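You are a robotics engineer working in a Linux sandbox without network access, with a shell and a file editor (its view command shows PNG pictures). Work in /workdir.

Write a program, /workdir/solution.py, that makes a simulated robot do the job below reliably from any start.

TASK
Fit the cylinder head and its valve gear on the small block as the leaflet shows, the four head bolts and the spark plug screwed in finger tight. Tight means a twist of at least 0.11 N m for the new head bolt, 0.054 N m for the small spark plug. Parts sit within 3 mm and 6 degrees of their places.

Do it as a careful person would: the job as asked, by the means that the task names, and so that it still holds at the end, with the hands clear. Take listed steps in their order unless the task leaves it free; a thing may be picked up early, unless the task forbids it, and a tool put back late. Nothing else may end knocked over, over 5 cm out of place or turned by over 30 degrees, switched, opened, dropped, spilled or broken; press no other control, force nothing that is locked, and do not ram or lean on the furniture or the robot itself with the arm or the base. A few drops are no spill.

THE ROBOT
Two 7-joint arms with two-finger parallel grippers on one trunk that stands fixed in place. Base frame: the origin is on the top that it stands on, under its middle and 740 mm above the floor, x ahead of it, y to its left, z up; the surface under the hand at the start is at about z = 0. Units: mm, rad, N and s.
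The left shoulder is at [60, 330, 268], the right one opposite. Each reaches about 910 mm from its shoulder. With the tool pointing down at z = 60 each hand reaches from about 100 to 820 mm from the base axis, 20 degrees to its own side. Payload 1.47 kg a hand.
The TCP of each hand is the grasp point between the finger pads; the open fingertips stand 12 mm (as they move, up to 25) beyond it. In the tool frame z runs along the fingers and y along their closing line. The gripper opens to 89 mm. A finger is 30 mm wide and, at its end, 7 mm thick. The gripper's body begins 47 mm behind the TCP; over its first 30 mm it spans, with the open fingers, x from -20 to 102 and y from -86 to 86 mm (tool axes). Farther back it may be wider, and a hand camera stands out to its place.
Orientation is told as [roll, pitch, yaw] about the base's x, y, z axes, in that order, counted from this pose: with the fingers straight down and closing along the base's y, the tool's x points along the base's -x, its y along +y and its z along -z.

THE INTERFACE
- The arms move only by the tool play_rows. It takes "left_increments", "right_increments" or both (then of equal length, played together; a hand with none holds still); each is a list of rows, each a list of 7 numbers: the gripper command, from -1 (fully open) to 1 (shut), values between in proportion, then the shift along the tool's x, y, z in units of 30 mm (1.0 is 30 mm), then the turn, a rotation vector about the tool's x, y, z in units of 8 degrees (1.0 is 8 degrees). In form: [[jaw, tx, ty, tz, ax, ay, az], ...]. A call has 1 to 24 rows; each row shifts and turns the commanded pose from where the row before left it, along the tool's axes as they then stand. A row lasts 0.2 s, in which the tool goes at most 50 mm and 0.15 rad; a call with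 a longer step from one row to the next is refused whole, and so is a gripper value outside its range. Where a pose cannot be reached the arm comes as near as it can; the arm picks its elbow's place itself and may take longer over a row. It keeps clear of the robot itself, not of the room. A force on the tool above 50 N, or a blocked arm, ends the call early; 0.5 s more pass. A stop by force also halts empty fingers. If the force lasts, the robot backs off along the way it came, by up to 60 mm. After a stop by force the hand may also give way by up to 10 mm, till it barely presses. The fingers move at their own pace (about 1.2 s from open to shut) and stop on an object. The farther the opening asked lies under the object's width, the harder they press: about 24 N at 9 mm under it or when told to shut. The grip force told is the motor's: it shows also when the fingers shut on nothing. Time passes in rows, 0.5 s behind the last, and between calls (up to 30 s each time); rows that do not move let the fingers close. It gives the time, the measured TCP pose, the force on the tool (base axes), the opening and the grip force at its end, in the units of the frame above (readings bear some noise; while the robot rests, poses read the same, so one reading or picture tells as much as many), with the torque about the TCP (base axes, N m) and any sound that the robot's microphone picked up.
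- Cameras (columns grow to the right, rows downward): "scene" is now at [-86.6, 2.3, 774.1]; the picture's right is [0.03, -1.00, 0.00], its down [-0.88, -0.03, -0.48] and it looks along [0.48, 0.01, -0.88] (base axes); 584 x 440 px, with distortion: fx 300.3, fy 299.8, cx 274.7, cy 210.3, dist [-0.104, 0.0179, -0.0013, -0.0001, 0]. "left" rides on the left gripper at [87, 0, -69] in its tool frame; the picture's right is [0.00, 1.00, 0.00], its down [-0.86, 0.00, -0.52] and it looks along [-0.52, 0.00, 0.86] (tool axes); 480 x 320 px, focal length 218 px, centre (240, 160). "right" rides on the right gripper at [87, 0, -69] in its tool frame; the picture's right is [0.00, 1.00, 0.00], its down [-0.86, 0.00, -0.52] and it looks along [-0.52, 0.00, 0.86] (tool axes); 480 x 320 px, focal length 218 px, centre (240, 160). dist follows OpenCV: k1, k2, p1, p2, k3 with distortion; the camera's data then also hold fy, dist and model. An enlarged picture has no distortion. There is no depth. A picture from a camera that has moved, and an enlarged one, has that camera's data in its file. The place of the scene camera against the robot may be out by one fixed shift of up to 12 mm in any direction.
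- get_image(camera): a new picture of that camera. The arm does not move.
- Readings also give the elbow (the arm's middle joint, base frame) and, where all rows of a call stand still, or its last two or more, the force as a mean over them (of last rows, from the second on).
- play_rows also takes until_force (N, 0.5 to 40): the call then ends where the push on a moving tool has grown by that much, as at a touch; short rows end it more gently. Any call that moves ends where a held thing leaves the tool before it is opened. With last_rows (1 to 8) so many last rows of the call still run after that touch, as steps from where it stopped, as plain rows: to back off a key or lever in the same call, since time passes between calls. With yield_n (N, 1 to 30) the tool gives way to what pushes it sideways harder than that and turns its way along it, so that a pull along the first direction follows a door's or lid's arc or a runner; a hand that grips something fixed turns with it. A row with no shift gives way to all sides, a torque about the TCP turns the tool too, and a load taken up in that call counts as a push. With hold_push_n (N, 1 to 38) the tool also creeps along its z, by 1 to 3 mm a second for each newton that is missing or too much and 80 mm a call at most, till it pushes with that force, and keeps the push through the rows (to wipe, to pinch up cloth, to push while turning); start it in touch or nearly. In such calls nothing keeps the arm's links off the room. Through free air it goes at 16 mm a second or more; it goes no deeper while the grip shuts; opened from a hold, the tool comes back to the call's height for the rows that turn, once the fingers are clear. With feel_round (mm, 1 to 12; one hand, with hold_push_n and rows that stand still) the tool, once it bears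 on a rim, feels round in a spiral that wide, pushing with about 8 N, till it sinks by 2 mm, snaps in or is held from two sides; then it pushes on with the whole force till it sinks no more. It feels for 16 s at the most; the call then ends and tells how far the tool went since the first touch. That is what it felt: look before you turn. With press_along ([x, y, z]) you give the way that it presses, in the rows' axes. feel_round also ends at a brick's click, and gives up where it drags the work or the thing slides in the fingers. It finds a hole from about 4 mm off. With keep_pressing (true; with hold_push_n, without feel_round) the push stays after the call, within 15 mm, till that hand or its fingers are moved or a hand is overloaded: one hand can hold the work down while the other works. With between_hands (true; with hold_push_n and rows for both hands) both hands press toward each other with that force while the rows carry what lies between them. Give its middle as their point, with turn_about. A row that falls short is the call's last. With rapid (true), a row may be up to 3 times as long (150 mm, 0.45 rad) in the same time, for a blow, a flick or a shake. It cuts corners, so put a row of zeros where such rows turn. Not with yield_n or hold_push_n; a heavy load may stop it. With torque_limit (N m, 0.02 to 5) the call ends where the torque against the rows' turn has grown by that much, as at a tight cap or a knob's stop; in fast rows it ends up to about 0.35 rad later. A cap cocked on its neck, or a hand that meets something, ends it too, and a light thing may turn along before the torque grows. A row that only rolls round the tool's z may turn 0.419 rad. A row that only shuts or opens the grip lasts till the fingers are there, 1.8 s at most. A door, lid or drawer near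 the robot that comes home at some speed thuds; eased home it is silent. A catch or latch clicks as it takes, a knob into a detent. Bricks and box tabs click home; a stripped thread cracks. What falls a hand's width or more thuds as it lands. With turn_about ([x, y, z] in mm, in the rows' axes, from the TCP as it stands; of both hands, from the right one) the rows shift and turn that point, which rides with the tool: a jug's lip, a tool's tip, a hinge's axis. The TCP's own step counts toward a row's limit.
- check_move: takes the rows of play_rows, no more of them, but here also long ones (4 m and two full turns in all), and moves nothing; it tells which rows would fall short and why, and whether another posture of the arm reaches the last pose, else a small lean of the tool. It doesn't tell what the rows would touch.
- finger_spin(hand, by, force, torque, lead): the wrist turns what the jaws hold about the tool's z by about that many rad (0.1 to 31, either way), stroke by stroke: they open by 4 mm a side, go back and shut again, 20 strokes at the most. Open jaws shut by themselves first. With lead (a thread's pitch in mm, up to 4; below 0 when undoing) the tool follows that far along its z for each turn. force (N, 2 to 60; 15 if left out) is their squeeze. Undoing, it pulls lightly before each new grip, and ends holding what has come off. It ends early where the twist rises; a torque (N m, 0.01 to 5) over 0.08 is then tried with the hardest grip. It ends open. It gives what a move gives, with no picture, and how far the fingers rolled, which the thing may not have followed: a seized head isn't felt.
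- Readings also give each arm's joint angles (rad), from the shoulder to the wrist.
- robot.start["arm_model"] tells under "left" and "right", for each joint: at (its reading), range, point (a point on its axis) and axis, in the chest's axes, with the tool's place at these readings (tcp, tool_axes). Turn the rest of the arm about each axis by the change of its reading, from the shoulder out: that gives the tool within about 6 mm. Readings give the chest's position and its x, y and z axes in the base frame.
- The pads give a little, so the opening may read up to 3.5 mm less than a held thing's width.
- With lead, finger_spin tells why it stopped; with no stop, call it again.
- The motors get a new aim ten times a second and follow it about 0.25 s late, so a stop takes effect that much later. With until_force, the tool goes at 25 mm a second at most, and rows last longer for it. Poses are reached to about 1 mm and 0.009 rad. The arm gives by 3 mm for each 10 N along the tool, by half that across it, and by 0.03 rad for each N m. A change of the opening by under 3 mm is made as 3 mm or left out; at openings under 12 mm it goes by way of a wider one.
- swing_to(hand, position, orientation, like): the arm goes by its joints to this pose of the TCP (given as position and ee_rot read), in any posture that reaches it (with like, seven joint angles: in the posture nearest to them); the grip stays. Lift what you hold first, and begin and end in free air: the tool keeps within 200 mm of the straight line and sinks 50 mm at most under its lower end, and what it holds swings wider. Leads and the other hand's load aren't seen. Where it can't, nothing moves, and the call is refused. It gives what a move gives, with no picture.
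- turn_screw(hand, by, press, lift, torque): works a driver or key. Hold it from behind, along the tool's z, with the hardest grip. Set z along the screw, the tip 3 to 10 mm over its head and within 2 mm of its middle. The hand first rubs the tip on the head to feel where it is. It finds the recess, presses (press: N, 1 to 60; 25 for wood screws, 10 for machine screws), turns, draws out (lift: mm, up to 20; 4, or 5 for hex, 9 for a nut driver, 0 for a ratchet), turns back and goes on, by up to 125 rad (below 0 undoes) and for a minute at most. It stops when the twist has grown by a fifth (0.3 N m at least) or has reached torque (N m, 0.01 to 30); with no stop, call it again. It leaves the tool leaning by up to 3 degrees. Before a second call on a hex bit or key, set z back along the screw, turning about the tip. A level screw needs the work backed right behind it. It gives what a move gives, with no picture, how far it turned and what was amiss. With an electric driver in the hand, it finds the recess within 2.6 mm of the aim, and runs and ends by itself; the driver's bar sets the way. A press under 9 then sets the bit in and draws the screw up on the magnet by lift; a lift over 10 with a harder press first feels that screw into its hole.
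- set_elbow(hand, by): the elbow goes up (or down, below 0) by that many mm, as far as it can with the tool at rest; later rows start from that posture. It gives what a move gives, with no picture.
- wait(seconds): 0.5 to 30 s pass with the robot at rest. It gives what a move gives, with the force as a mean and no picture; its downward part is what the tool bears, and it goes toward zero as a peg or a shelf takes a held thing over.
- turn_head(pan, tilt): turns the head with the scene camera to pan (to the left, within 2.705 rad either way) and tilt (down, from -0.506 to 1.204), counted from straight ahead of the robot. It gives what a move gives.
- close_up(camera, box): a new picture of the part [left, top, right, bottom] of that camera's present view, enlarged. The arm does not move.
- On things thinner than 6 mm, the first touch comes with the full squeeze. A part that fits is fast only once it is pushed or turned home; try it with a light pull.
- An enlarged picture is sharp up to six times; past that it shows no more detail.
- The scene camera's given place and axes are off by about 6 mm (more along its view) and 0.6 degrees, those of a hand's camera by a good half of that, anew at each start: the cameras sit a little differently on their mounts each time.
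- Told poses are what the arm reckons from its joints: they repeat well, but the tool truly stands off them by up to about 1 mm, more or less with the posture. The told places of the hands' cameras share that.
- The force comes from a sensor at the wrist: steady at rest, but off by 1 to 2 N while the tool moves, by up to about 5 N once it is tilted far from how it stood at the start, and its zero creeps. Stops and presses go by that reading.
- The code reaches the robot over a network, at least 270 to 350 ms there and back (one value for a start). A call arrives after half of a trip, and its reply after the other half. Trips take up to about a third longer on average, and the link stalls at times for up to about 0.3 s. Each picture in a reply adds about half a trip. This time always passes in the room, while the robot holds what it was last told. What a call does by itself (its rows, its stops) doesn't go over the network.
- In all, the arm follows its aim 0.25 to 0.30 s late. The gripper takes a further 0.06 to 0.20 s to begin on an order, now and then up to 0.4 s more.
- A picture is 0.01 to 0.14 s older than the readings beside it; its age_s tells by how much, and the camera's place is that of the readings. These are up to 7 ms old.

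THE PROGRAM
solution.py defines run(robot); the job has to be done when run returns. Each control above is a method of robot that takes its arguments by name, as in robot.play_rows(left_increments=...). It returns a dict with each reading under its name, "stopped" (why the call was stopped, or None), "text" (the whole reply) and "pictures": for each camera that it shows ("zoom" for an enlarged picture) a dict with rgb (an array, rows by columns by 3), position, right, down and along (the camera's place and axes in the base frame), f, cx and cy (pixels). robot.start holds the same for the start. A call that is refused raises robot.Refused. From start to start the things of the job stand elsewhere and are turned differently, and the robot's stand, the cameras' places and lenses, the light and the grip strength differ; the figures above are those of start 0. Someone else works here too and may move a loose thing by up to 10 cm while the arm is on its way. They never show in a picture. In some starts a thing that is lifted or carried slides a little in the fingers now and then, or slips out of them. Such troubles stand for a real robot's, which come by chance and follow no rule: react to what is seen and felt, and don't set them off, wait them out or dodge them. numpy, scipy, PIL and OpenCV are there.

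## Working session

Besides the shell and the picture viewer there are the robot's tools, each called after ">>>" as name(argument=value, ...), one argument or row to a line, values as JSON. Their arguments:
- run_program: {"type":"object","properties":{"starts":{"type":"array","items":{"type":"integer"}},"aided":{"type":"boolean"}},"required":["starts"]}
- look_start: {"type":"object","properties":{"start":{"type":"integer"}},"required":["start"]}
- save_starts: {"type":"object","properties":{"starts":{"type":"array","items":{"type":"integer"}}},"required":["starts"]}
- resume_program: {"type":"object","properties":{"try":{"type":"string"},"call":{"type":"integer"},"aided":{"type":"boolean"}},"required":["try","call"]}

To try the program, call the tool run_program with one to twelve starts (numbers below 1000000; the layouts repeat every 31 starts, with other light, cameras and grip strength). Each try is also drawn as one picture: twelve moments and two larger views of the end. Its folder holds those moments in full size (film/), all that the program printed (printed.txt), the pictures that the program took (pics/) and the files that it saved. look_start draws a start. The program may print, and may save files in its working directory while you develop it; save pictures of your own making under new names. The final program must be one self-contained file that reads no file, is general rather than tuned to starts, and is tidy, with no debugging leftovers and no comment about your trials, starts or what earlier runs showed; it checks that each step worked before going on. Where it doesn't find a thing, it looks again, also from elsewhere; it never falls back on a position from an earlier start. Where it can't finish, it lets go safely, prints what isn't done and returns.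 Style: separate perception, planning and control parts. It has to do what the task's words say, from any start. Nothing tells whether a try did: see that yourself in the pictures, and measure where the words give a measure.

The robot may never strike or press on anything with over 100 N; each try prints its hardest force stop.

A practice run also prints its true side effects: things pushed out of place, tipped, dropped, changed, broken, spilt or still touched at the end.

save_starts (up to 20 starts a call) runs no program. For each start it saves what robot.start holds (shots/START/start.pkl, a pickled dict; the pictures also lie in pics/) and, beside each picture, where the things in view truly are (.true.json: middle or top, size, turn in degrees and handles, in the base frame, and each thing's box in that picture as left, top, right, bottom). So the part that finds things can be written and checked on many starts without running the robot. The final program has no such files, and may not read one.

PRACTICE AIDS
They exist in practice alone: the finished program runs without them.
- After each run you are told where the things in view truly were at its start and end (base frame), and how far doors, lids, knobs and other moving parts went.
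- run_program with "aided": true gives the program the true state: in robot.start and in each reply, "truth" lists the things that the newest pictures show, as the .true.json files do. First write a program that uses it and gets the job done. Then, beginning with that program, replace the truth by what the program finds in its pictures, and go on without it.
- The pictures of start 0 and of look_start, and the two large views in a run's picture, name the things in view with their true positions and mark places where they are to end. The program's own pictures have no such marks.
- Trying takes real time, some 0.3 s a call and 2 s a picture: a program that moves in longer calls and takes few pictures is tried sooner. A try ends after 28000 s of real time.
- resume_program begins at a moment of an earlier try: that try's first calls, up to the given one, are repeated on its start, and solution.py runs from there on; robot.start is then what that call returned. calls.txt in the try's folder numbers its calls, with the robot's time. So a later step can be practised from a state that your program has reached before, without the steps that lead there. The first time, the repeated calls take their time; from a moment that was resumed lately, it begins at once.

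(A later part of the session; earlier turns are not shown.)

```bash
cd /workdir; cut -c1-210 runs/022_start5/log.txt | head -230
```

```text
  85    91   53    check_move r [] at[297. 205. 280.] STOP=None | right hand would fall short: row 9, 10, 11, 12 (row 9: the arm would meet the other arm; short by 7.0 mm and 0.087 rad; no clear posture reaches
  86    91   53    check_move r [] at[297. 205. 280.] STOP=None | right hand would fall short: row 9, 10, 11, 12 (row 9: the arm would meet the other arm; short by 8.0 mm and 0.105 rad; another posture of the a
  90    96   54    check_move r [] at[214. 171. 181.] STOP=None | right hand would fall short: row 3 (row 3: the arm would meet the other arm; short by 27.0 mm and 0.0 rad; no clear posture reaches the last pos
  91    96   55    check_move r [] at[214. 171. 181.] STOP=None | right hand would fall short: row 3, 4 (row 3: the arm would meet the other arm; short by 28.0 mm and 0.0 rad; no clear posture reaches the last 
  98   103   57    check_move r [] at[269. 214. 281.] STOP=None | right hand would fall short: row 1, 2, 3 (row 1: the arm would meet the other arm; short by 15.0 mm and 0.0 rad; no clear posture reaches the la
  99   103   57    check_move r [] at[269. 214. 281.] STOP=None | right hand would fall short: row 1, 2 (row 1: the arm would meet the other arm; short by 19.0 mm and 0.0 rad; no clear posture reaches the last 
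 100   103   57    check_move r [] at[269. 214. 281.] STOP=None | right hand would fall short: row 1, 2, 3, 4 (row 1: the arm would meet the other arm; short by 7.0 mm and 0.035 rad; no clear posture reaches th
 101   103   58    check_move r [] at[269. 214. 281.] STOP=None | right hand would fall short: row 1, 2, 3, 4 (row 1: the arm would meet the other arm; short by 8.0 mm and 0.052 rad; another posture of the arm 
 102   103   58    check_move r [] at[269. 214. 281.] STOP=None | right hand would fall short: row 1, 2 (row 1: the arm would meet the other arm; short by 12.0 mm and 0.0 rad; no clear posture reaches the last 
 103   103   58    check_move r [] at[269. 214. 281.] STOP=None | right hand would fall short: row 2, 3, 4 (row 2: the arm would meet the other arm; short by 17.0 mm and 0.14 rad; no clear posture reaches the l
 104   103   58    check_move r [] at[269. 214. 281.] STOP=None | right hand would fall short: row 2, 3, 4 (row 2: the arm would meet the other arm; short by 17.0 mm and 0.122 rad; another posture of the arm re
 105   103   58    check_move r [] at[269. 214. 281.] STOP=None | right hand would fall short: row 1, 2, 3 (row 1: the arm would meet the other arm; short by 24.0 mm and 0.0 rad; no clear posture reaches the la
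 106   103   59    check_move r [] at[269. 214. 281.] STOP=None | right hand would fall short: row 1, 2, 3, 4 (row 1: the arm would meet the other arm; short by 3.0 mm and 0.035 rad; no clear posture reaches th
 107   103   59    check_move r [] at[269. 214. 281.] STOP=None | right hand would fall short: row 1, 2, 3, 4 (row 1: the arm would meet the other arm; short by 3.0 mm and 0.035 rad; no clear posture reaches th
 128   143  172 bearings [('right', array([233.7, 230. ,   0. ]), -90.0), ('left', array([235.5, 229.8,   0. ]), -90.0)] missing [('bolt', 1)]
 134   189  185   examined #60 dowel [ 191.6 -191.5   12. ] true[0.4 0.5 0. ] t0
 136   189  188 way dowel right lean-12 hold0 tw-1 open22 g[ 4.  4. 41.] crowd0 seat tilt12
 139   193  189   confirmed #61 [ 191.6 -191.5   12. ] true[0.4 0.5 0. ] t0
 143   200  191   gripped #62 dowel [ 191.3 -191.2   12. ] w10.1 F[-0.2 -0.1  0. ] true[ 0.7  0.2 -0. ] t2
 145   202  192   lifted #63 dowel [ 191.5 -191.7   42.5] w10.1 F[ 0.3 -0.2 -0.7] true[ 0.5  0.7 -0.5] t2
 147   207  195   entry #64 dowel [268.  275.2  97.2] w10.1 F[-0.2 -0.3 -0.8] true[ 1.  -1.2 -0.2] t2
 151   214  197   lowered left=-0.2 aside[0.6 0.7]
 158   219  200   placed #67 dowel off[-0.8 -0.5  0. ] roll0.0 true[ 1.8 -0.9  0. ] t0 ok
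 166   241  207   examined #68 dowel [ 38.4 211.3  12. ] true[-0.4 -0.3  0. ] t0
 168   241  208 way dowel left lean-24 hold0 tw-5 open22 g[-1. -5. 43.] crowd0 seat tilt24
 171   246  210   confirmed #69 [ 38.4 211.3  12. ] true[-0.4 -0.3  0. ] t0
 178   256  213   gripped #70 dowel [ 38.7 211.2  12. ] w10.1 F[-0.7  0.2  0.1] true[-0.7 -0.2 -0. ] t2
 180   258  213   lifted #71 dowel [ 38.2 211.4  42.5] w10.1 F[-0.7  0.2 -0.2] true[-0.2 -0.4 -0.5] t2
 182   261  215   entry #72 dowel [201.2 206.5  95.9] w10.1 F[-0.6  0.1 -0.8] true[-1.2 -1.5 -0.9] t2
 184   266  216   lowered left=-0.6 aside[ 0.2 -0.1]
 191   272  220   placed #75 dowel off[ 0.3 -0.1  0. ] roll0.0 true[-0.4  0.5  0. ] t0 ok
 195   278  221   examined #76 gasket [362.4 431.7  15. ] true[-0.4  0.3  0. ] t0
 197   278  222 way gasket left lean0 hold1 tw-111 open35 g[ 0. 33. 22.] crowd2 seat tilt0
 200   282  223   confirmed #77 [362.4 431.7  15. ] true[-0.4  0.3  0. ] t0
 204   288  225   gripped #78 gasket [362.5 431.6  14.9] w23.2 F[ 0.3  0.5 -0.3] true[-0.5 -0.6  0.1] t0
 206   290  226   lifted #79 gasket [361.9 431.4  44.9] w22.8 F[ 0.2  0.4 -1.5] true[0.1 0.6 0.1] t0
 208   294  228   entry #80 gasket [235.2 229.8  97.3] w23.2 F[ 0.2  0.2 -1.3] true[-0.2  0.2 -0.3] t0
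 209   298  229   lowered left=0.6 aside[ 0.3 -0.1]
 215   303  232   placed #82 gasket off[0.4 0.2 0. ] roll0.0 true[-0.8  0.6  0. ] t0 ok
 219   312  235   examined #83 head [105.6 523.   23. ] true[-0.6 -0.   0. ] t0
 221   312  235 way head left lean0 hold0 tw13 open42 g[-5.  0. 47.] crowd0 seat tilt0
 224   316  236   confirmed #84 [105.6 523.   23. ] true[-0.6 -0.   0. ] t0
 232   326  240   gripped #85 head [105.6 523.1  23. ] w30.8 F[ 0.5  1.4 -0.3] true[ 0.4 -0.1 -0. ] t0
 234   328  242   lifted #86 head [105.4 522.6  53.2] w30.8 F[ 0.   0.5 -6.1] true[-0.4 -0.6 -0.2] t0
 236   333  244   entry #87 head [235.9 231.2 119. ] w30.8 F[ 0.   0.4 -6.1] true[ 0.1  0.8 -0. ] t0
 240   340  253   lowered left=-0.4 aside[ 0.9 -0.7]
 246   346  259   placed #89 head off[-0.   1.2  0. ] roll0.0 true[-0.7  0.2  0. ] t0 ok
 250   353  263   examined #90 spring [316.1 252.2  11. ] true[-0.1 -0.2  0. ] t0
 252   353  264 way spring left lean0 hold0 tw16 open29 g[10.  0. 42.] crowd13 seat tilt0
 255   358  265   confirmed #91 [316.1 252.2  11. ] true[-0.1 -0.2  0. ] t0
 262   368  268   gripped #92 spring [316.1 252.3  11. ] w15.6 F[ 0.3  0.6 -0.2] true[-0.1 -0.3  0. ] t1
 264   370  269   lifted #93 spring [315.4 252.6  41.2] w15.6 F[ 0.3  0.4 -0.6] true[-0.4  0.4 -0.2] t1
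 266   374  271   entry #94 spring [236.8 244.3 127.6] w15.6 F[ 0.2  0.5 -0.5] true[-0.8  0.7  0.4] t1
 271   383  282   lowered left=0.2 aside[ 0.3 -0.4]
 278   388  296   placed #97 spring off[0.1 0.5 0. ] roll0.0 true[-0.1  0.5  0. ] t0 ok
 282   395  299   examined #98 spring [308.4 191.6  11. ] true[-0.4  0.4  0. ] t0
 284   395  301 way spring left lean0 hold0 tw29 open29 g[ 5.  0. 42.] crowd27 seat tilt0
 287   400  302   confirmed #99 [308.4 191.6  11. ] true[-0.4  0.4  0. ] t0
 289   405  305    play_rows l ['until_force'] at[314. 192.  46.] STOP=stopped in row 8 (left hand): the force on the tool changed by as much as was asked; the commanded pose now lies on the row's line, as far 
 290   406  309 SETBACK the fingers met something
 297   426  316   examined #100 spring [306.6 191.8  11. ] true[1.4 0.2 0. ] t0
 299   426  318 way spring right lean24 hold0 tw115 open29 g[ 1.  0. 46.] crowd22 seat tilt24
 302   432  319   confirmed #101 [306.6 191.8  11. ] true[1.4 0.2 0. ] t0
 308   441  322   gripped #102 spring [306.6 191.4  11. ] w16.7 F[-0.6 -0.3 -0.2] true[ 1.4 -0.4 -0. ] t0
 310   443  323   lifted #103 spring [306.8 191.5  41. ] w16.7 F[-0.4 -0.3 -1.1] true[ 1.2 -0.5 -0. ] t0
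 312   448  325   entry #104 spring [235.2 215.5 128.2] w16.7 F[-0.8 -0.4 -0.8] true[ 0.8 -0.5  0.8] t1
 313   452  329   lowered left=-0.6 aside[ 0.1 -0.1]
 320   458  341   placed #107 spring off[-0.3 -0.5  0. ] roll0.0 true[ 0.8 -0.2  0. ] t0 ok
 327   477  347   examined #108 tappet [214.6 103.9   8.2] true[-0.6  0.1 -0.2] t0
 329   477  347 way tappet left lean0 hold0 tw-19 open34 g[ 1. -5. 37.] crowd0 seat tilt0
 332   481  348   confirmed #109 [214.6 103.9   8.2] true[-0.6  0.1 -0.2] t0
 338   490  351   gripped #110 tappet [214.8 104.    8.2] w21.3 F[0.7 0.7 0.6] true[ 0.2  0.  -0.2] t0
 340   491  353   lifted #111 tappet [214.9 103.5  37.9] w21.3 F[ 0.6  0.6 -0.6] true[0.1 0.5 0.1] t0
 342   495  355   entry #112 tappet [236.1 244.4 129.4] w21.3 F[ 0.5  0.4 -0.3] true[-0.1 -0.4  0.6] t0
 345   501  370   lowered left=-0.4 aside[-0.  -0.7]
 352   506  380   placed #115 tappet off[0.5 0.1 0. ] roll0.0 true[-0.5 -0.  -0.1] t0 ok
 356   515  383   examined #116 tappet [385.8 193.9   8.2] true[-0.8  0.1 -0.2] t0
 358   515  383 way tappet left lean0 hold0 tw98 open34 g[-1. -5. 37.] crowd1 seat tilt0
 361   519  385   confirmed #117 [385.8 193.9   8.2] true[-0.8  0.1 -0.2] t0
 366   526  387   gripped #118 tappet [386.  193.8   8.2] w22.0 F[0.5 0.4 0.1] true[-0.   0.2 -0.2] t0
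 368   528  388   lifted #119 tappet [385.6 193.7  37.6] w22.0 F[ 0.5  0.2 -0.5] true[0.4 0.3 0.4] t0
 370   535  391   entry #120 tappet [236.7 215.8 129. ] w22.0 F[ 0.5  0.3 -0.6] true[-0.7  0.2  0. ] t0
 372   542  412   lowered left=13.6 aside[ 1.5 -0.3]
 373   554  478    play_rows l ['hold_push_n', 'feel_round'] at[234. 222. 140.] STOP=stopped in row 10 (left hand): it sank and bears again, or is held from two sides; the commanded pose is now the measured one
 374   556  490   lowered left=0.2 aside[-2.2  1.3]
 381   562  498   placed #123 tappet off[-0.1 -0.8  0. ] roll0.0 true[-0.8 -0.2 -0.1] t0 ok
 398   585  511   examined #131 camshaft [219.8 553.9  26.4] true[-0.8  0.1 -0.4] t5 roll-7.5
 400   585  512 way camshaft left lean-12 hold0 tw-49 open18 g[-52.   3.  37.] crowd0 seat tilt4
 403   598  514   confirmed #132 [219.8 553.9  26.4] true[-0.8  0.1 -0.4] t5
 406   603  516   gripped #133 camshaft [219.8 554.4  26.3] w6.1 F[ 0.3  0.6 -0.9] true[-0.8 -0.4 -0.3] t5
 408   605  517   lifted #134 camshaft [220.4 554.1  68.6] w6.1 F[ 0.5  0.5 -3.6] true[-0.4 -0.1 -1.6] t5
 410   610  519   entry #135 camshaft [235.5 233.6 147. ] w6.1 F[ 0.6  0.7 -3.1] true[-0.5  0.4 -2. ] t2
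 412   616  540   lowered left=1.3 aside[-0.3  0.4]
 431   638  559   placed #144 camshaft off[-0.  -0.7  0.9] roll7.5 true[-0.7 -0.3  0.1] t6 AGAIN
 448   666  577   examined #152 camshaft [234.8 233.3 128. ] true[-0.8 -0.3 -0. ] t6 roll7.5
 450   666  578 way camshaft left lean0 hold0 tw14 open18 g[-52.   5.  36.] crowd0 seat tilt8
 453   676  579   confirmed #153 [234.8 233.3 128. ] true[-0.8 -0.3 -0. ] t6
 457   682  585   gripped #154 camshaft [235.1 233.4 128.1] w6.1 F[ 0.6  0.4 -0.2] true[-1.1 -0.4 -0.1] t6
 459   684  589   lifted #155 camshaft [234.7 233.3 157.9] w6.1 F[ 0.5  0.5 -3.1] true[ 0.3 -0.3 -0.9] t6
 461   686  591   entry #156 camshaft [236.2 233.2 146.8] w6.1 F[ 0.4  0.4 -3.2] true[-1.2 -0.2 -0.8] t2
 463   691  599   lowered left=0.7 aside[-0.2 -0.1]
 482   714  618   placed #165 camshaft off[ 0.5 -0.1  1.2] roll0.0 true[-1.2  0.  -0.2] t1 ok
 486   726  621   examined #166 cap [335.8 673.5   7. ] true[-0.8 -0.5  0. ] t0
 488   726  621 way cap left lean0 hold0 tw32 open68 g[ 0.  0. 25.] crowd0 seat tilt0
 491   730  623   confirmed #167 [335.8 673.5   7. ] true[-0.8 -0.5  0. ] t0
 495   737  625   gripped #168 cap [336.3 673.4   7. ] w56.0 F[ 0.4  0.3 -0.4] true[-0.3 -0.4  0. ] t0
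 497   739  626   lifted #169 cap [336.  673.   37.1] w56.0 F[ 0.3  0.5 -1. ] true[ 0.  -0.  -0.1] t0
 500   746  630   entry #170 cap [235.1 268.  148.9] w56.0 F[ 0.2  0.1 -0.9] true[-0.1 -0.  -0.9] t0
 501   750  636   lowered left=-0.1 aside[ 0.2 -0.4]
 508   755  645   placed #173 cap off[0.  0.2 0. ] roll0.0 true[-0.3 -0.5  0. ] t0 ok
 513   766  648   examined #174 cap [457.4 539.1   7. ] true[-0.4 -0.1  0. ] t0
 515   766  649 way cap left lean0 hold0 tw83 open68 g[ 9.  0. 25.] crowd6 seat tilt0
 518   770  650   confirmed #175 [457.4 539.1   7. ] true[-0.4 -0.1  0. ] t0
 522   777  652   gripped #176 cap [457.8 539.2   7. ] w56.0 F[ 0.5  0.3 -0.5] true[-0.8 -0.2 -0. ] t0
 524   779  654   lifted #177 cap [456.6 539.   37. ] w56.0 F[ 0.3  0.2 -1.1] true[ 0.4  1.  -0. ] t0
 527   788  659   entry #178 cap [234.  193.1 149.2] w56.0 F[ 0.5  0.4 -0.9] true[ 0.  -0.1 -0.2] t0
 530   793  669   lowered left=-0.4 aside[0.3 0. ]
 537   799  681   placed #181 cap off[0.7 0.8 0. ] roll0.0 true[-0.8  0.2  0. ] t0 ok
 541   807  683   examined #182 washer [309.1 -24.9  15.8] true[-0.1  0.9  0.2] t0
 543   807  684 way washer left lean0 hold0 tw-29 open30 g[ 0.  0. 24.] crowd2 seat tilt0
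 546   811  685   confirmed #183 [309.1 -24.9  15.8] true[-0.1  0.9  0.2] t0
 550   818  687   gripped #184 washer [309.4 -24.9  15.8] w18.1 F[ 0.3  0.3 -0.4] true[-0.4  0.9  0.2] t1
 552   820  688   lifted #185 washer [308.9 -24.9  45.7] w18.1 F[ 0.5  0.2 -1. ] true[ 0.1 -0.1 -0.7] t1
 554   824  690   entry #186 washer [253.8 268.4 149.6] w18.1 F[ 0.3  0.6 -0.8] true[ 0.2  0.6 -0.6] t1
 558   830  702   lowered left=0.0 aside[0.2 0.1]
 565   835  721   placed #189 washer off[-0.1  0.4 -0. ] roll0.0 true[-0.3  0.5 -0.5] t0 ok
 569   841  723   examined #190 washer [299.4  58.6  15.8] true[-0.4  0.4  0.2] t0
 571   841  723 way washer left lean0 hold0 tw-35 open30 g[ 0.  0. 24.] crowd3 seat tilt0
 574   845  725   confirmed #191 [299.4  58.6  15.8] true[-0.4  0.4  0.2] t0
 579   852  727   gripped #192 washer [299.8  58.6  15.8] w18.1 F[ 0.7  0.3 -0.4] true[-0.8  0.4  0.2] t0
 581   854  728   lifted #193 washer [299.7  58.9  45.4] w18.1 F[ 0.5  0.1 -0.9] true[-0.7  0.1 -0.4] t0
 583   859  730   entry #194 washer [215.2 192.7 149.2] w18.1 F[ 0.7  0.4 -0.8] true[-1.2  0.3 -0.2] t1
 584   862  736   lowered left=-0.8 aside[ 0.3 -0.1]
 591   867  747   placed #197 washer off[1.1 0.1 0. ] roll0.0 true[-1.1  0.7 -0.5] t0 ok
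 595   874  749   examined #198 washer [304.5  16.8  15.8] true[-0.5  0.2  0.2] t0
 597   874  750 way washer left lean0 hold0 tw-32 open30 g[ 0.  0. 24.] crowd3 seat tilt0
 600   878  751   confirmed #199 [304.5  16.8  15.8] true[-0.5  0.2  0.2] t0
 607   887  754   gripped #200 washer [303.9  16.7  15.8] w18.1 F[ 0.4  0.2 -0.7] true[0.1 0.3 0.2] t0
 609   889  755   lifted #201 washer [304.   17.   46.6] w18.1 F[ 0.5  0.1 -0.8] true[ 0.  -0.  -0.6] t0
 611   894  757   entry #202 washer [255.2 192.4 149.8] w18.1 F[ 0.7  0.1 -0.6] true[-1.2  0.6 -0.8] t1
 612   897  764   lowered left=-0.3 aside[ 0.5 -0.3]
 619   902  774   placed #205 washer off[0.1 0.7 0. ] roll0.0 true[-0.8  0.  -0.5] t0 ok
 623   909  776   examined #206 washer [314.3 -66.7  15.8] true[-0.3  0.7  0.2] t0
 625   909  778 way washer left lean0 hold0 tw-26 open30 g[10.  0. 24.] crowd10 seat tilt0
 628   914  779   confirmed #207 [314.3 -66.7  15.8] true[-0.3  0.7  0.2] t0
 633   921  781   gripped #208 washer [314.  -66.7  15.8] w18.1 F[ 0.4  0.3 -0.4] true[0.  0.7 0.2] t0
 635   923  782   lifted #209 washer [314.2 -66.7  45.9] w18.1 F[ 0.6  0.1 -0.7] true[-0.2  0.7  0.1] t0
 637   928  784   entry #210 washer [214.4 268.3 149.6] w18.1 F[ 0.6  0.4 -0.6] true[-0.4 -0.3  0.4] t0
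 641   934  796   lowered left=0.1 aside[ 0.5 -0.8]
 648   939  815   placed #213 washer off[0.8 0.9 0. ] roll0.0 true[-0.9  0.3 -0.5] t0 ok
 652   944  816   examined #214 bolt [387.3  38.   48.5] true[-0.3 -0.   0.5] t0
 654   944  817 way bolt left lean0 hold0 tw0 open26 g[  0.   0. 102.] crowd0 seat tilt0
 657   948  818   confirmed #215 [387.3  38.   48.5] true[-0.3 -0.   0.5] t0
 661   954  820   gripped #216 bolt [387.2  37.8  48.5] w14.1 F[ 0.5  0.2 -0.7] true[-0.2  0.2  0.5] t0
 663   957  821   lifted #217 bolt [387.3  37.9 114.6] w14.1 F[ 0.6  0.3 -0.8] true[-1.3  0.1  0.4] t0
 665   960  823   entry #218 bolt [254.7 268.8 191.1] w14.1 F[ 0.6  0.1 -1. ] true?
 667   970  842   lowered left=-1.0 aside[ 0.2 -0.4]
 674   976  848   placed #221 bolt off[ 0.6  0.4 -0. ] roll0.0 true? ok
 678   983  850   examined #222 bolt [389.8 -58.   48.5] true?
 680   983  851 way bolt left lean0 hold0 tw-23 open26 g[  0.   0. 102.] crowd0 seat tilt0
 683   986  852   confirmed #223 [389.8 -58.   48.5] true?
 689   995  855   gripped #224 bolt [390.4 -57.8  48.5] w14.1 F[ 0.2  0.4 -0.6] true?
 691   998  856   lifted #225 bolt [389.6 -57.6 114. ] w14.1 F[ 0.4  0.4 -1.1] true?
 693  1001  858   entry #226 bolt [215.2 192.3 191.2] w14.1 F[ 0.4  0.3 -1.3] true?
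 695  1011  869   lowered left=-0.9 aside[ 0.4 -0.1]
 702  1017  873   placed #229 bolt off[1.1 0.9 0. ] roll0.0 true? ok
 706  1023  875   examined #230 bolt [385.7  86.   48.5] true[-0.7 -0.   0.5] t0
 708  1023  875 way bolt left lean0 hold0 tw-27 open26 g[  0.   0. 102.] crowd0 seat tilt0
 711  1028  877   confirmed #231 [385.7  86.   48.5] true[-0.7 -0.   0.5] t0
 717  1036  879   gripped #232 bolt [385.8  86.2  48.5] w14.1 F[ 0.7  0.2 -0.7] true[-0.8  0.8  0.5] t0
 719  1038  881   lifted #233 bolt [385.1  86.7 114.7] w14.1 F[ 0.6  0.6 -1.1] true[-0.1  0.3  0.3] t1
 721  1041  882   entry #234 bolt [255.  191.8 191.4] w14.1 F[ 0.5  0.5 -1. ] true[-1.   0.2  0.6] t0
 723  1051  891   lowered left=-0.8 aside[ 0.3 -0.2]
 730  1057  895   placed #237 bolt off[0.8 1.2 0. ] roll0.0 true[-0.8  0.5 -0.5] t0 ok
 877  1177  990 SURVEY missing []
 884  1208 1004   examined #334 bolt [388.5 -10.2  48.5] true[-0.5  0.2  0.5] t0
 886  1208 1004 way bolt left lean0 hold0 tw17 open26 g[  3.  -2. 102.] crowd0 seat tilt0
 889  1211 1006   confirmed #335 [388.5 -10.2  48.5] true[-0.5  0.2  0.5] t0
 895  1220 1011   gripped #336 bolt [388.4 -10.4  48.5] w14.1 F[ 0.9  0.1 -0.7] true[-0.4  0.4  0.5] t0
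 897  1222 1014   lifted #337 bolt [388.4 -10.  114.5] w14.1 F[ 0.9  0.4 -1.5] true[-0.4 -0.   0.5] t0
 899  1227 1018   entry #338 bolt [215.5 267.7 191.4] w14.1 F[ 0.8  0.1 -1.5] true?
 901  1236 1036   lowered left=-1.0 aside[0.3 0.1]
 908  1242 1041   placed #341 bolt off[0.5 0.7 0. ] roll0.0 true? ok
 922  1322 1121    finger_spin l [] at[255. 268. 180.] STOP=None | fingers rolled: 20.071
 923  1399 1188    finger_spin l [] at[256. 268. 177.] STOP=the twist at the wrist rose to the torque asked for | fingers rolled: 17.959
 923  1399 1188   screwed (True, np.float64(7.399999999999977))
 933  1475 1231    finger_spin l [] at[215. 192. 181.] STOP=None | fingers rolled: 19.373
 934  1535 1265    finger_spin l [] at[215. 192. 177.] STOP=None | fingers rolled: 15.708
 935  1559 1293    finger_spin l [] at[215. 192. 176.] STOP=the twist at the wrist rose to the torque asked for | fingers rolled: 2.217
 935  1559 1293   screwed (True, np.float64(8.100000000000023))
 945  1636 1343    finger_spin l [] at[255. 192. 181.] STOP=None | fingers rolled: 19.199
 946  1696 1381    finger_spin l [] at[256. 192. 179.] STOP=None | fingers rolled: 15.708
 947  1721 1410    finger_spin l [] at[256. 192. 178.] STOP=the twist at the wrist rose to the torque asked for | fingers rolled: 2.321
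 947  1721 1410   screwed (True, np.float64(6.899999999999977))
 956  1797 1458    finger_spin l [] at[215. 268. 181.] STOP=None | fingers rolled: 18.326
 957  1857 1496    finger_spin l [] at[215. 268. 178.] STOP=None | fingers rolled: 15.708
 958  1898 1528    finger_spin l [] at[215. 268. 177.] STOP=the twist at the wrist rose to the torque asked for | fingers rolled: 3.595
 958  1898 1528   screwed (True, np.float64(8.199999999999989))
 963  1905 1531   examined #346 plug [107.5   1.4  43. ]
 965  1905 1532 way plug left lean-12 hold0 tw37 open23 g[ 1. -1. 77.] crowd0 seat tilt12
 968  1910 1533   confirmed #347 [107.5   1.4  43. ]
 974  1918 1536   gripped #348 plug [107.7   1.5  43. ] w12.0 F[ 0.3  0.3 -1.1]
 976  1920 1537   lifted #349 plug [107.4   1.9  84.9] w12.0 F[ 0.2  0.3 -1.7]
 978  1925 1539   entry #350 plug [207.2 231.4 143.1] w12.0 F[ 0.4  0.4 -1.6]
 980  1929 1543   lowered left=-0.2 aside[-0.1  0. ]
 987  1935 1549   placed #353 plug off[ 0.2 -0.4 -0. ] roll0.0 ok
 995  2007 1622    finger_spin l [] at[208. 231. 172.] STOP=None | fingers rolled: 18.151
 996  2059 1678    finger_spin l [] at[208. 231. 171.] STOP=the twist at the wrist rose to the torque asked for | fingers rolled: 6.929
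 996  2059 1678   screwed (True, np.float64(4.099999999999994))
 999  2068 1680 END []
```

```bash
cd /workdir; for s in 2 3; do echo == $s; grep -v check_move runs/022_start$s/log.txt | awk '/way spring|examined #[0-9]* spring/{p=1} p' | cut -c1-190 | head -44; done
```

```text
== 2
 233   303  265   examined #91 spring [191.8 -47.1  11. ] true[-0.8 -0.9  0. ] t0
 235   303  266 way spring left lean0 hold0 tw-4 open29 g[ 1. -5. 42.] crowd0 seat tilt0
 238   307  267   confirmed #92 [191.8 -47.1  11. ] true[-0.8 -0.9  0. ] t0
 243   314  269   gripped #93 spring [191.8 -47.1  11. ] w16.8 F[ 0.1 -0.1  0.7] true[ 0.2 -0.9 -0. ] t1
 245   316  270   lifted #94 spring [191.3 -46.9  40.4] w16.8 F[0.3 0.1 0.2] true[ 0.7 -1.1  0.6] t1
 247   320  271   entry #95 spring [335.4 195.6 128.3] w16.8 F[ 0.3 -0.1  0.1] true[-0.4 -0.6 -0.3] t0
 249   326  275   lowered left=-0.6 aside[0.  0.1]
 256   331  279   placed #98 spring off[-0.3  0.3  0. ] roll0.0 true[ 0.3 -0.5  0. ] t0 ok
 260   338  281   examined #99 spring [606.5 -73.   11. ] true[-0.5 -1.   0. ] t0
 262   338  283 way spring left lean0 hold0 tw-54 open29 g[ 0.  5. 42.] crowd2 seat tilt0
 265   342  284   confirmed #100 [606.5 -73.   11. ] true[-0.5 -1.   0. ] t0
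 272   350  287   gripped #101 spring [606.4 -73.   11. ] w15.6 F[-0.3  0.1  0.6] true[ 0.6 -1.  -0. ] t0
 274   352  288   lifted #102 spring [606.8 -73.   41.8] w15.6 F[ 0.  -0.1  0.2] true[ 0.2 -1.   0.2] t0
 276   358  290   entry #103 spring [336.2 167.  128.1] w15.6 F[ 0.1 -0.1  0.3] true[-0.2 -1.  -0.1] t0
 281   370  310   lowered left=-0.9 aside[0.3 0.2]
 288   374  321   placed #106 spring off[ 0.4 -0.2  4.9] roll0.0 true[-0.2  0.2 -4.9] t0 AGAIN
 292   379  323   examined #107 spring [335.2 166.4 109.9] true[-0.2  0.6 -4.9] t0
 294   379  324 way spring left lean0 hold0 tw-60 open29 g[ 0.  5. 42.] crowd5 seat tilt0
 297   382  325 SETBACK the spring has moved
 301   386  326   examined #109 spring [335.3 166.4 109.9] true[-0.3  0.6 -4.9] t0
 303   386  327 way spring left lean0 hold0 tw-60 open29 g[-0.  5. 42.] crowd5 seat tilt0
 306   390  328   confirmed #110 [335.3 166.4 109.9] true[-0.3  0.6 -4.9] t0
 313   401  331 SETBACK the fingers missed the spring
 460   506  388 SURVEY missing [('spring', 1)]
 534   578  419 SURVEY missing [('spring', 1)]
 534   578  419 SETBACK no spring is in sight
 681   692  473 SURVEY missing [('spring', 1)]
 755   765  504 SURVEY missing [('spring', 1)]
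 755   765  504 SETBACK no spring is in sight
 902   881  564 SURVEY missing [('spring', 1)]
 976   954  598 SURVEY missing [('spring', 1)]
 976   954  598 SETBACK no spring is in sight
1123  1069  651 SURVEY missing [('spring', 1)]
1197  1138  685 SURVEY missing [('spring', 1)]
1197  1138  685 SETBACK no spring is in sight
1344  1254  751 SURVEY missing [('spring', 1)]
1418  1323  784 SURVEY missing [('spring', 1)]
1418  1323  784 SETBACK no spring is in sight
1565  1440  842 SURVEY missing [('spring', 1)]
1639  1512  881 SURVEY missing [('spring', 1)]
1639  1512  881 SETBACK no spring is in sight
1786  1629  970 SURVEY missing [('spring', 1)]
1860  1700 1031 SURVEY missing [('spring', 1)]
1860  1700 1031 SETBACK no spring is in sight
== 3
 230   318  288   examined #91 spring [197.8  79.   11. ] true[0.2 0.  0. ] t0
 232   318  288 way spring right lean0 hold0 tw4 open29 g[-1. -5. 42.] crowd0 seat tilt0
 235   322  289   confirmed #92 [197.8  79.   11. ] true[0.2 0.  0. ] t0
 239   328  291   gripped #93 spring [197.8  79.   11. ] w16.8 F[0.2 0.2 0.3] true[0.2 0.  0. ] t1
 241   330  292   lifted #94 spring [197.5  78.7  40.8] w16.8 F[0.  0.4 0.3] true[0.5 0.3 0.2] t1
 243   333  295   entry #95 spring [335.7  44.6 127.6] w16.8 F[-0.2  0.3  0.3] true[ 0.3 -0.6  0.4] t0
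 245   339  301   lowered left=-0.6 aside[0.1 0.3]
 252   344  310   placed #98 spring off[ 0.8 -2.4  3.2] roll0.0 true[ 2.2  0.1 -3.2] t0 AGAIN
 256   348  312   examined #99 spring [334.2  45.1 108.2] true[ 0.8 -1.1 -3.2] t0
 258   348  313 way spring right lean0 hold0 tw37 open29 g[-1. -5. 42.] crowd16 seat tilt0
 261   353  314   confirmed #100 [334.2  45.1 108.2] true[ 0.8 -1.1 -3.2] t0
 265   360  323 SETBACK the fingers missed the spring
 272   377  328   examined #101 spring [442.7  85.2  11. ] true[-1.7  0.8  0. ] t0
 274   377  328 way spring left lean0 hold0 tw33 open29 g[-5.  0. 42.] crowd0 seat tilt0
 277   382  330   confirmed #102 [442.7  85.2  11. ] true[-1.7  0.8  0. ] t0
 283   390  332   gripped #103 spring [442.7  84.7  11. ] w16.3 F[-0.7  0.3 -0.3] true[-1.7  1.3 -0. ] t0
 285   392  333   lifted #104 spring [442.7  85.   41.5] w16.3 F[-0.6  0.3 -0.5] true[-1.7  1.  -0.5] t0
 287   397  335   entry #105 spring [337.   43.9 128.2] w16.3 F[-0.4  0.4 -0.4] true[-1.   0.1 -0.2] t0
 289   404  358   lowered left=17.2 aside[ 0.2 -0.7]
 290   421  440    play_rows l ['hold_push_n', 'feel_round'] at[337.  41. 155.] STOP=None | the left tool went since the first touch: [0.1, 3.0, -1.0]
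 291   424  452   lowered left=16.3 aside[-0.1  2.8]
 292   425  454 SETBACK the spring does not go in
 294   429  456   entry #106 spring [443.8  84.8  19.1] w15.6 F[-0.5  0.3 -0.1] true[-3.8  2.2 -0.1] t0
 298   435  458   lowered left=-0.8 aside[0.1 0.1]
 304   443  463   examined #107 spring [442.2  85.3  11. ] true[-2.2  0.7  0. ] t0
 306   443  465 way spring left lean0 hold0 tw62 open29 g[ 4.  2. 42.] crowd5 seat tilt0
 309   448  466   confirmed #108 [442.2  85.3  11. ] true[-2.2  0.7  0. ] t0
 312   453  468   gripped #109 spring [442.1  85.4  11. ] w16.8 F[-0.8  0.5  0.2] true[-1.1  0.6  0. ] t0
 314   455  469   lifted #110 spring [442.3  85.1  40.8] w16.8 F[-0.9  0.5 -0.4] true[-1.3  0.9  0.2] t0
 316   460  471   entry #111 spring [336.9  44.2 128.1] w16.8 F[-1.   0.5 -0.3] true[-0.9  1.8 -0.1] t1
 318   467  494   lowered left=17.9 aside[ 0.7 -0.3]
 319   484  569    play_rows l ['hold_push_n', 'feel_round'] at[334.  40. 155.] STOP=None | the left tool went since the first touch: [-3.2, 0.4, -1.7]
 320   488  581   lowered left=16.1 aside[-3.5  1.1]
 321   489  583 SETBACK the spring does not go in
 323   494  586   entry #112 spring [441.4  85.3  17.7] w15.6 F[-0.9  0.4 -0.1] true[-2.4  0.7  2.3] t0
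 327   500  588   lowered left=-2.1 aside[-0.2 -0.3]
 337   522  596   examined #113 spring [440.2  85.1  11. ] true[-0.2 -0.1  0. ] t0
 339   522  598 way spring right lean0 hold0 tw-2 open29 g[ 7.  7. 42.] crowd1 seat tilt0
 342   527  599   confirmed #114 [440.2  85.1  11. ] true[-0.2 -0.1  0. ] t0
 347   534  601   gripped #115 spring [440.5  84.8  11. ] w16.8 F[0.3 0.  0. ] true[ 0.5  0.2 -0. ] t0
 349   536  602   lifted #116 spring [440.   85.3  41.2] w16.8 F[ 0.1  0.2 -0.2] true[-0.  -0.3 -0.2] t0
 351   542  604   entry #117 spring [334.5  45.1 127.7] w16.8 F[ 0.4  0.1 -0.5] true[ 0.5 -0.1  0.3] t0
 354   550  626   lowered left=17.5 aside[0.5 0.9]
 355   567  701    play_rows r ['hold_push_n', 'feel_round'] at[338.  34. 155.] STOP=None | the right tool went since the first touch: [-0.9, -2.9, -1.6]
```

```bash
cd /workdir; for s in 4 9; do echo == $s; grep -v check_move runs/022_start$s/log.txt | awk '/way spring|examined #[0-9]* spring/{p=1} p' | cut -c1-190 | head -30; done
```

```text
== 4
 231   311  273   examined #91 spring [389.1  -7.7  11. ] true[-0.1 -0.3  0. ] t0
 233   311  273 way spring right lean0 hold0 tw-30 open29 g[-5. -1. 42.] crowd0 seat tilt0
 236   315  274   confirmed #92 [389.1  -7.7  11. ] true[-0.1 -0.3  0. ] t0
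 243   324  277   gripped #93 spring [389.3  -8.6  11. ] w15.7 F[-0.2  0.9  0.2] true[-0.3 -0.4 -0. ] t1
 245   326  278   lifted #94 spring [388.7  -7.7  41.2] w15.7 F[-0.3  0.5 -0.1] true[ 0.3 -0.3 -0.2] t1
 247   330  280   entry #95 spring [284.1 -56.3 128.7] w15.7 F[ 0.   0.3 -0.1] true[ 0.9 -0.7  0.3] t1
 251   338  288   lowered left=-0.5 aside[0.7 0.1]
 258   344  299   placed #98 spring off[0.8 0.4 3.8] roll0.0 true[ 0.3  0.5 -3.8] t0 AGAIN
 262   349  301   examined #99 spring [285.2 -56.1 108.8] true[-0.2 -0.9 -3.8] t0
 264   349  302 way spring right lean0 hold0 tw40 open29 g[-5. -1. 42.] crowd12 seat tilt0
 267   353  303   confirmed #100 [285.2 -56.1 108.8] true[-0.2 -0.9 -3.8] t0
 275   365  313 SETBACK the fingers missed the spring
 282   384  318   examined #101 spring [430.  -13.9  11. ] true[ 0.  -0.1  0. ] t0
 284   384  319 way spring left lean0 hold0 tw-32 open29 g[ 1. -5. 42.] crowd0 seat tilt0
 287   389  320   confirmed #102 [430.  -13.9  11. ] true[ 0.  -0.1  0. ] t0
 291   395  322   gripped #103 spring [430.5 -13.8  11. ] w16.6 F[-0.2  0.5  0.2] true[ 0.5 -0.2 -0. ] t0
 293   397  323   lifted #104 spring [430.8 -14.1  41.3] w16.6 F[-0.3  0.  -0.1] true[ 0.2 -0.9 -0.3] t0
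 295   400  324   entry #105 spring [283.1 -56.  127.8] w16.6 F[-0.3  0.2  0. ] true[ 0.9 -1.   0.2] t0
 299   409  350   lowered left=18.4 aside[ 0.7 -0.5]
 300   426  429    play_rows l ['hold_push_n', 'feel_round'] at[286. -62. 155.] STOP=None | the left tool went since the first touch: [0.3, 0.8, -2.4]
 301   430  442   lowered left=15.8 aside[0.4 1.6]
 302   431  445 SETBACK the spring does not go in
 304   434  447   entry #106 spring [429.4 -13.7  17.8] w15.7 F[-0.1  0.   0.4] true[ 0.6 -0.3  2.2] t1
 306   437  448   lowered left=-2.2 aside[-0.1 -0.2]
 312   445  453   examined #107 spring [430.1 -13.8  11. ] true[-0.1 -0.2  0. ] t0
 314   445  456 way spring left lean0 hold0 tw-17 open29 g[-5.  9. 42.] crowd0 seat tilt0
 317   450  457   confirmed #108 [430.1 -13.8  11. ] true[-0.1 -0.2  0. ] t0
 320   455  459   gripped #109 spring [430.  -13.9  11. ] w16.6 F[-0.2  0.   0.4] true[ 1.  -0.1  0. ] t0
 322   457  460   lifted #110 spring [429.7 -13.3  41. ] w16.6 F[-0.1  0.   0.1] true[ 0.3 -0.7  0. ] t0
 324   463  462   entry #111 spring [283.7 -55.3 128. ] w16.6 F[ 0.1 -0.2  0.1] true[ 0.3 -0.7 -0. ] t0
== 9
 401   519  342   examined #189 spring [160.7  52.9  11. ] true[0.3 0.1 0. ] t0
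 403   519  342 way spring right lean0 hold0 tw-0 open29 g[-1. -5. 42.] crowd0 seat tilt0
 406   524  343   confirmed #190 [160.7  52.9  11. ] true[0.3 0.1 0. ] t0
 412   532  346   gripped #191 spring [160.9  52.9  11. ] w16.4 F[ 0.4  0.5 -0.4] true[ 0.1  0.1 -0. ] t0
 414   534  347   lifted #192 spring [160.4  53.5  40.7] w16.4 F[ 0.3  0.4 -0.9] true[ 0.6 -0.5  0.3] t0
 416   538  348   entry #193 spring [284.3 145.9 128.7] w16.4 F[ 0.   0.3 -0.5] true[ 0.7 -0.9  0.3] t0
 421   547  356   lowered left=-0.5 aside[0.1 0.3]
 428   552  370   placed #196 spring off[-0.7 -0.5  5.6] roll0.0 true[ 0.4 -0.8 -5.6] t0 AGAIN
 432   557  372   examined #197 spring [284.3 146.6 110.6] true[ 0.7 -1.6 -5.6] t0
 434   557  372 way spring right lean0 hold0 tw25 open29 g[-1. -5. 42.] crowd2 seat tilt0
 437   561  373   confirmed #198 [283.7 149.8 117.4] true[  1.3  -4.8 -12.4] t0
 440   567  377    play_rows r ['until_force'] at[284. 145. 152.] STOP=stopped in row 9 (right hand): the force on the tool changed by as much as was asked; the commanded pose now lies on th
 441   568  380 SETBACK the fingers met something
 448   586  385   examined #199 spring [285.4 142.1 117.4] true[ -0.4   2.9 -12.4] t0
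 450   586  385 way spring left lean0 hold0 tw-50 open29 g[-1. -5. 42.] crowd0 seat tilt0
 453   591  387   confirmed #200 [285.4 142.1 117.4] true[ -0.4   2.9 -12.4] t0
 460   603  389 SETBACK the fingers missed the spring
 464   608  394   examined #201 spring [208.6 -60.5  11. ] true[-1.6 -0.5  0. ] t0
 466   608  397 way spring left lean0 hold0 tw24 open29 g[-4.  4. 42.] crowd0 seat tilt0
 469   614  398   confirmed #202 [208.6 -60.5  11. ] true[-1.6 -0.5  0. ] t0
 472   619  400   gripped #203 spring [209.  -60.2  11. ] w16.4 F[0.1 0.  0. ] true[-1.   0.2  0. ] t0
 474   622  401   lifted #204 spring [208.6 -61.4  41. ] w16.4 F[ 0.  -0.1  0. ] true[-0.6  0.4  0. ] t0
 476   628  403   entry #205 spring [286.3 145.5 127.9] w16.4 F[ 0.2 -0.1  0.1] true[-0.3  0.5  0.1] t0
 478   635  432   lowered left=17.6 aside[ 0.6 -0.7]
 479   652  513    play_rows l ['hold_push_n', 'feel_round'] at[284. 140. 155.] STOP=None | the left tool went since the first touch: [-3.1, -0.1, -1.7]
 480   655  525   lowered left=15.7 aside[-3.3 -0.1]
 481   656  528 SETBACK the spring does not go in
 483   662  531   entry #206 spring [208.5 -60.9  19.1] w15.6 F[0.1 0.2 0. ] true[-0.5 -0.1  1.9] t0
 484   665  532   lowered left=-2.1 aside[0.4 0.1]
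 494   687  540   examined #207 spring [207.8 -60.6  11. ] true[ 0.2 -0.4  0. ] t0
```

```bash
cd /workdir; for s in 1 6; do echo == $s; grep -v check_move runs/022_start$s/log.txt | awk '/examined #[0-9]* washer/{p=1} p' | grep -v -e SURVEY -e 'in sight' | cut -c1-170 | head -64; done
```

```text
== 1
 641   938  707   examined #224 washer [ 424.2 -225.1   15.8] true[0.8 1.1 0.2] t0
 643   938  709 way washer left lean0 hold1 tw-108 open30 g[ 0.  0. 25.] crowd0 seat tilt0
 646   942  710   confirmed #225 [ 424.2 -225.1   15.8] true[0.8 1.1 0.2] t0
 654   953  713   gripped #226 washer [ 424.2 -225.    15.8] w16.7 F[-0.1  0.3 -0.4] true[ 0.8 -0.   0.2] t2
 656   955  714   lifted #227 washer [ 424.2 -224.7   45.8] w16.7 F[ 0.   0.1 -0.7] true[0.8 0.7 0.2] t2
 658   960  717   entry #228 washer [354.1  17.3 149.5] w16.7 F[-0.3  0.7 -0.6] true[-0.1  0.7  0.5] t2
 662   966  726   lowered left=-0.4 aside[ 0.5 -0.4]
 669   971  745   placed #231 washer off[0.9 0.6 0. ] roll0.0 true[ 0.   0.8 -0.5] t0 ok
 673   978  748   examined #232 washer [ 424.3 -183.    15.8] true[0.7 1.  0.2] t0
 675   978  751 way washer left lean0 hold1 tw-110 open30 g[ 0.  0. 25.] crowd0 seat tilt0
 678   983  752   confirmed #233 [ 424.3 -183.    15.8] true[0.7 1.  0.2] t0
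 683   990  755   gripped #234 washer [ 424.4 -183.2   15.8] w16.7 F[-0.1  0.1 -0.2] true[0.6 0.2 0.2] t0
 685   992  756   lifted #235 washer [ 424.2 -182.4   45. ] w16.7 F[-0.2  0.4 -1. ] true[0.8 0.4 0. ] t0
 687   998  759   entry #236 washer [313.8 -60.1 150.1] w16.7 F[ 0.1  0.2 -0.5] true[-0.8  0.1 -0.1] t0
 689  1002  766   lowered left=-0.3 aside[-0.  -1.2]
 696  1008  776   placed #239 washer off[ 1.4 -0.7  0. ] roll0.0 true[ 0.2  0.4 -0.5] t0 ok
 702  1025  781   examined #240 washer [ 424.6 -307.3   15.8] true[ 0.4 -0.7  0.2] t0
 704  1025  782 way washer right lean0 hold0 tw86 open30 g[ 0.  0. 24.] crowd26 seat tilt0
 707  1029  783   confirmed #241 [ 424.6 -307.3   15.8] true[ 0.4 -0.7  0.2] t0
 710  1034  784    play_rows r ['until_force'] at[ 427. -307.   50.] STOP=stopped in row 7 (right hand): the force on the tool changed by as much as was asked; the comman
 711  1036  785 SETBACK the fingers met something
 715  1038  787   examined #242 washer [ 424.7 -265.4   15.8] true[ 0.3 -0.6  0.2] t0
 717  1038  788 way washer right lean0 hold0 tw79 open30 g[-5.  0. 24.] crowd26 seat tilt0
 720  1043  789   confirmed #243 [ 424.7 -265.4   15.8] true[ 0.3 -0.6  0.2] t0
 722  1047  790    play_rows r ['until_force'] at[ 426. -260.   50.] STOP=stopped in row 7 (right hand): the force on the tool changed by as much as was asked; the comman
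 723  1048  790 SETBACK the fingers met something
 727  1056  794   examined #244 washer [ 424.5 -307.8   15.8] true[ 0.5 -0.2  0.2] t0
 729  1056  795 way washer right lean0 hold0 tw-93 open30 g[ 0.  0. 24.] crowd24 seat tilt0
 732  1060  796   confirmed #245 [ 424.5 -307.8   15.8] true[ 0.5 -0.2  0.2] t0
 736  1066  798    play_rows r ['until_force'] at[ 426. -308.   50.] STOP=stopped in row 7 (right hand): the force on the tool changed by as much as was asked; the comman
 737  1067  799 SETBACK the fingers met something
 741  1072  801   examined #246 washer [ 424.3 -265.8   15.8] true[ 0.7 -0.2  0.2] t0
 743  1072  801 way washer right lean0 hold0 tw-101 open30 g[-5.  0. 24.] crowd24 seat tilt0
 746  1077  803   confirmed #247 [ 424.3 -265.8   15.8] true[ 0.7 -0.2  0.2] t0
 748  1080  804    play_rows r ['until_force'] at[ 425. -260.   50.] STOP=stopped in row 7 (right hand): the force on the tool changed by as much as was asked; the comman
 749  1082  804 SETBACK the fingers met something
 756  1102  811   examined #248 washer [ 424.4 -267.2   15.8] true[0.6 1.2 0.2] t0
 758  1102  811 way washer left lean0 hold0 tw-32 open30 g[-5. -0. 24.] crowd24 seat tilt0
 761  1107  813   confirmed #249 [ 424.4 -267.2   15.8] true[0.6 1.2 0.2] t0
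 767  1115  816   gripped #250 washer [ 424.9 -267.2   15.8] w18.0 F[-0.2  0.2 -0.7] true[0.1 0.2 1.2] t1
 769  1117  817   lifted #251 washer [ 425.4 -267.2   46.2] w18.0 F[-0.2  0.2 -0.8] true[0.6 0.2 0.8] t1
 771  1122  819   entry #252 washer [354.8 -59.5 149.7] w18.0 F[-0.1  0.2 -0.5] true[0.2 0.5 0.3] t1
 773  1125  827   lowered left=-0.8 aside[ 0.6 -0.6]
 780  1131  836   placed #255 washer off[2.4 5.2 0. ] roll0.0 true[ 0.3  0.6 -0.5] t0 AGAIN
 784  1135  838   examined #256 washer [359.7 -62.8 143.5] true[ 0.3  0.8 -0.5] t0
 786  1135  838 way washer left lean0 hold0 tw53 open30 g[ 0.  0. 24.] crowd0 seat tilt0
 789  1139  839   confirmed #257 [359.7 -62.8 143.5] true[ 0.3  0.8 -0.5] t0
 794  1146  849   gripped #258 washer [359.7 -63.1 143.5] w16.7 F[0.1 0.4 1.4] true[ 0.3  0.1 -0.5] t0
 796  1148  858   lifted #259 washer [359.5 -62.6 172.3] w16.7 F[-0.4  0.6 -1. ] true[ 0.5  0.6 -0.3] t0
 798  1150  859   entry #260 washer [354.9 -59.8 149.3] w16.7 F[-0.4  0.4 -0.5] true[ 0.1  0.8 -0.3] t0
 799  1153  867   lowered left=0.1 aside[-0. -0.]
 806  1159  878   placed #263 washer off[0.4 0.3 0. ] roll0.0 true[ 0.   0.7 -0.5] t0 ok
 813  1177  884   examined #264 washer [ 424.6 -307.3   15.8] true[ 0.4 -0.7  0.2] t0
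 815  1177  886 way washer right lean0 hold1 tw131 open30 g[ 0.  0. 25.] crowd2 seat tilt0
 818  1182  887   confirmed #265 [ 424.6 -307.3   15.8] true[ 0.4 -0.7  0.2] t0
 825  1194  891 SETBACK the fingers missed the washer
2814  2992 1947 SETBACK the washer could not be fitted
2816  3006 1949 END ['fit a washer', 'fit a bolt', 'fit a bolt', 'fit a bolt', 'fit a bolt', 'fit a plug']
== 6
 557   859  765   examined #194 washer [374.2  -1.3  15.8] true[-0.2 -0.7  0.2] t0
 559   859  766 way washer left lean0 hold0 tw-46 open30 g[ 0.  0. 24.] crowd2 seat tilt0
 562   863  767   confirmed #195 [374.2  -1.3  15.8] true[-0.2 -0.7  0.2] t0
 566   870  769   gripped #196 washer [374.6  -1.3  15.8] w17.9 F[ 0.6 -1.   0.2] true[-0.6 -0.7  0.2] t1
 568   872  770   lifted #197 washer [374.7  -1.4  46.5] w17.9 F[ 0.7 -1.1 -0.3] true[-0.7 -0.6 -0.5] t1
 570   875  772   entry #198 washer [305.8 168.4 149.6] w17.9 F[ 0.4 -1.1 -0.1] true[ 0.2 -0.4 -0.6] t1
 572   879  778   lowered left=-0.3 aside[ 0.8 -0.2]
 579   885  796   placed #201 washer off[0.2 0.8 0. ] roll0.0 true[-0.5  0.3 -0.5] t0 ok
 583   891  798   examined #202 washer [ 368.7 -127.3   15.8] true[-0.7  0.3  0.2] t0
 585   891  799 way washer left lean0 hold0 tw-37 open30 g[-5.  0. 24.] crowd21 seat tilt0
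 588   896  800   confirmed #203 [ 368.7 -127.3   15.8] true[-0.7  0.3  0.2] t0
 592   902  802   gripped #204 washer [ 368.8 -127.3   15.8] w17.9 F[ 0.5 -1.3  0. ] true[-0.8 -0.7  0.2] t0
 594   904  803   lifted #205 washer [ 368.  -127.    46.1] w17.9 F[ 0.6 -1.1 -0.2] true[ 0.   0.  -0.1] t0
 596   908  805   entry #206 washer [266.1  93.3 148.9] w17.9 F[ 0.6 -1.3  0.1] true[-1.1 -0.3 -0.9] t0
 600   915  813   lowered left=-1.3 aside[ 0.6 -0.3]
 607   920  826   placed #209 washer off[0.3 0.4 0. ] roll0.0 true[-0.3  0.1 -0.5] t0 ok
 611   927  828   examined #210 washer [372.7 -42.5  15.8] true[-0.7 -1.5  0.2] t0
 613   927  829 way washer left lean0 hold1 tw-117 open30 g[ 0.  0. 25.] crowd0 seat tilt0
 617   937  831   confirmed #211 [372.7 -42.5  15.8] true[-0.7 -1.5  0.2] t0
 625   950  835 SETBACK the fingers missed the washer
 629   955  837   examined #212 washer [370.5 -85.1  15.8] true[-0.5  0.1  0.2] t0
 631   955  838 way washer left lean0 hold1 tw-99 open30 g[ 2. -4. 25.] crowd0 seat tilt0
 634   961  839   confirmed #213 [370.5 -85.1  15.8] true[-0.5  0.1  0.2] t0
 639   970  843 SETBACK the fingers missed the washer
 791  1118  924   examined #310 washer [368.9 -30.5  15.8] true[1.1 0.5 0.2] t0
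 793  1118  925 way washer right lean0 hold0 tw136 open25 g[ 0.  0. 24.] crowd3 seat tilt0
 796  1123  926   confirmed #311 [368.9 -30.5  15.8] true[1.1 0.5 0.2] t0
 803  1132  932   gripped #312 washer [368.9 -30.   15.8] w17.5 F[-1.6 -0.2  4.1] true[ 1.1  0.  -0.8] t0
 805  1134  934   lifted #313 washer [368.9 -30.3  44.1] w17.5 F[-1.3 -0.1  0.5] true[ 1.1  0.3 -0.1] t0
 808  1142  939   entry #314 washer [306.1  92.2 149.2] w17.5 F[-1.3 -0.2  0.6] true[-1.1  0.8 -0.2] t0
 812  1149  951   lowered left=0.0 aside[0.4 0.4]
 819  1154  969   placed #317 washer off[-0.  -0.9  0. ] roll0.0 true[ 0.3  0.2 -0.5] t0 ok
3030  3239 2076 SETBACK the washer could not be fitted
3033  3257 2079 END ['fit a washer', 'fit a bolt', 'fit a bolt', 'fit a bolt', 'fit a bolt', 'fit a plug']
```

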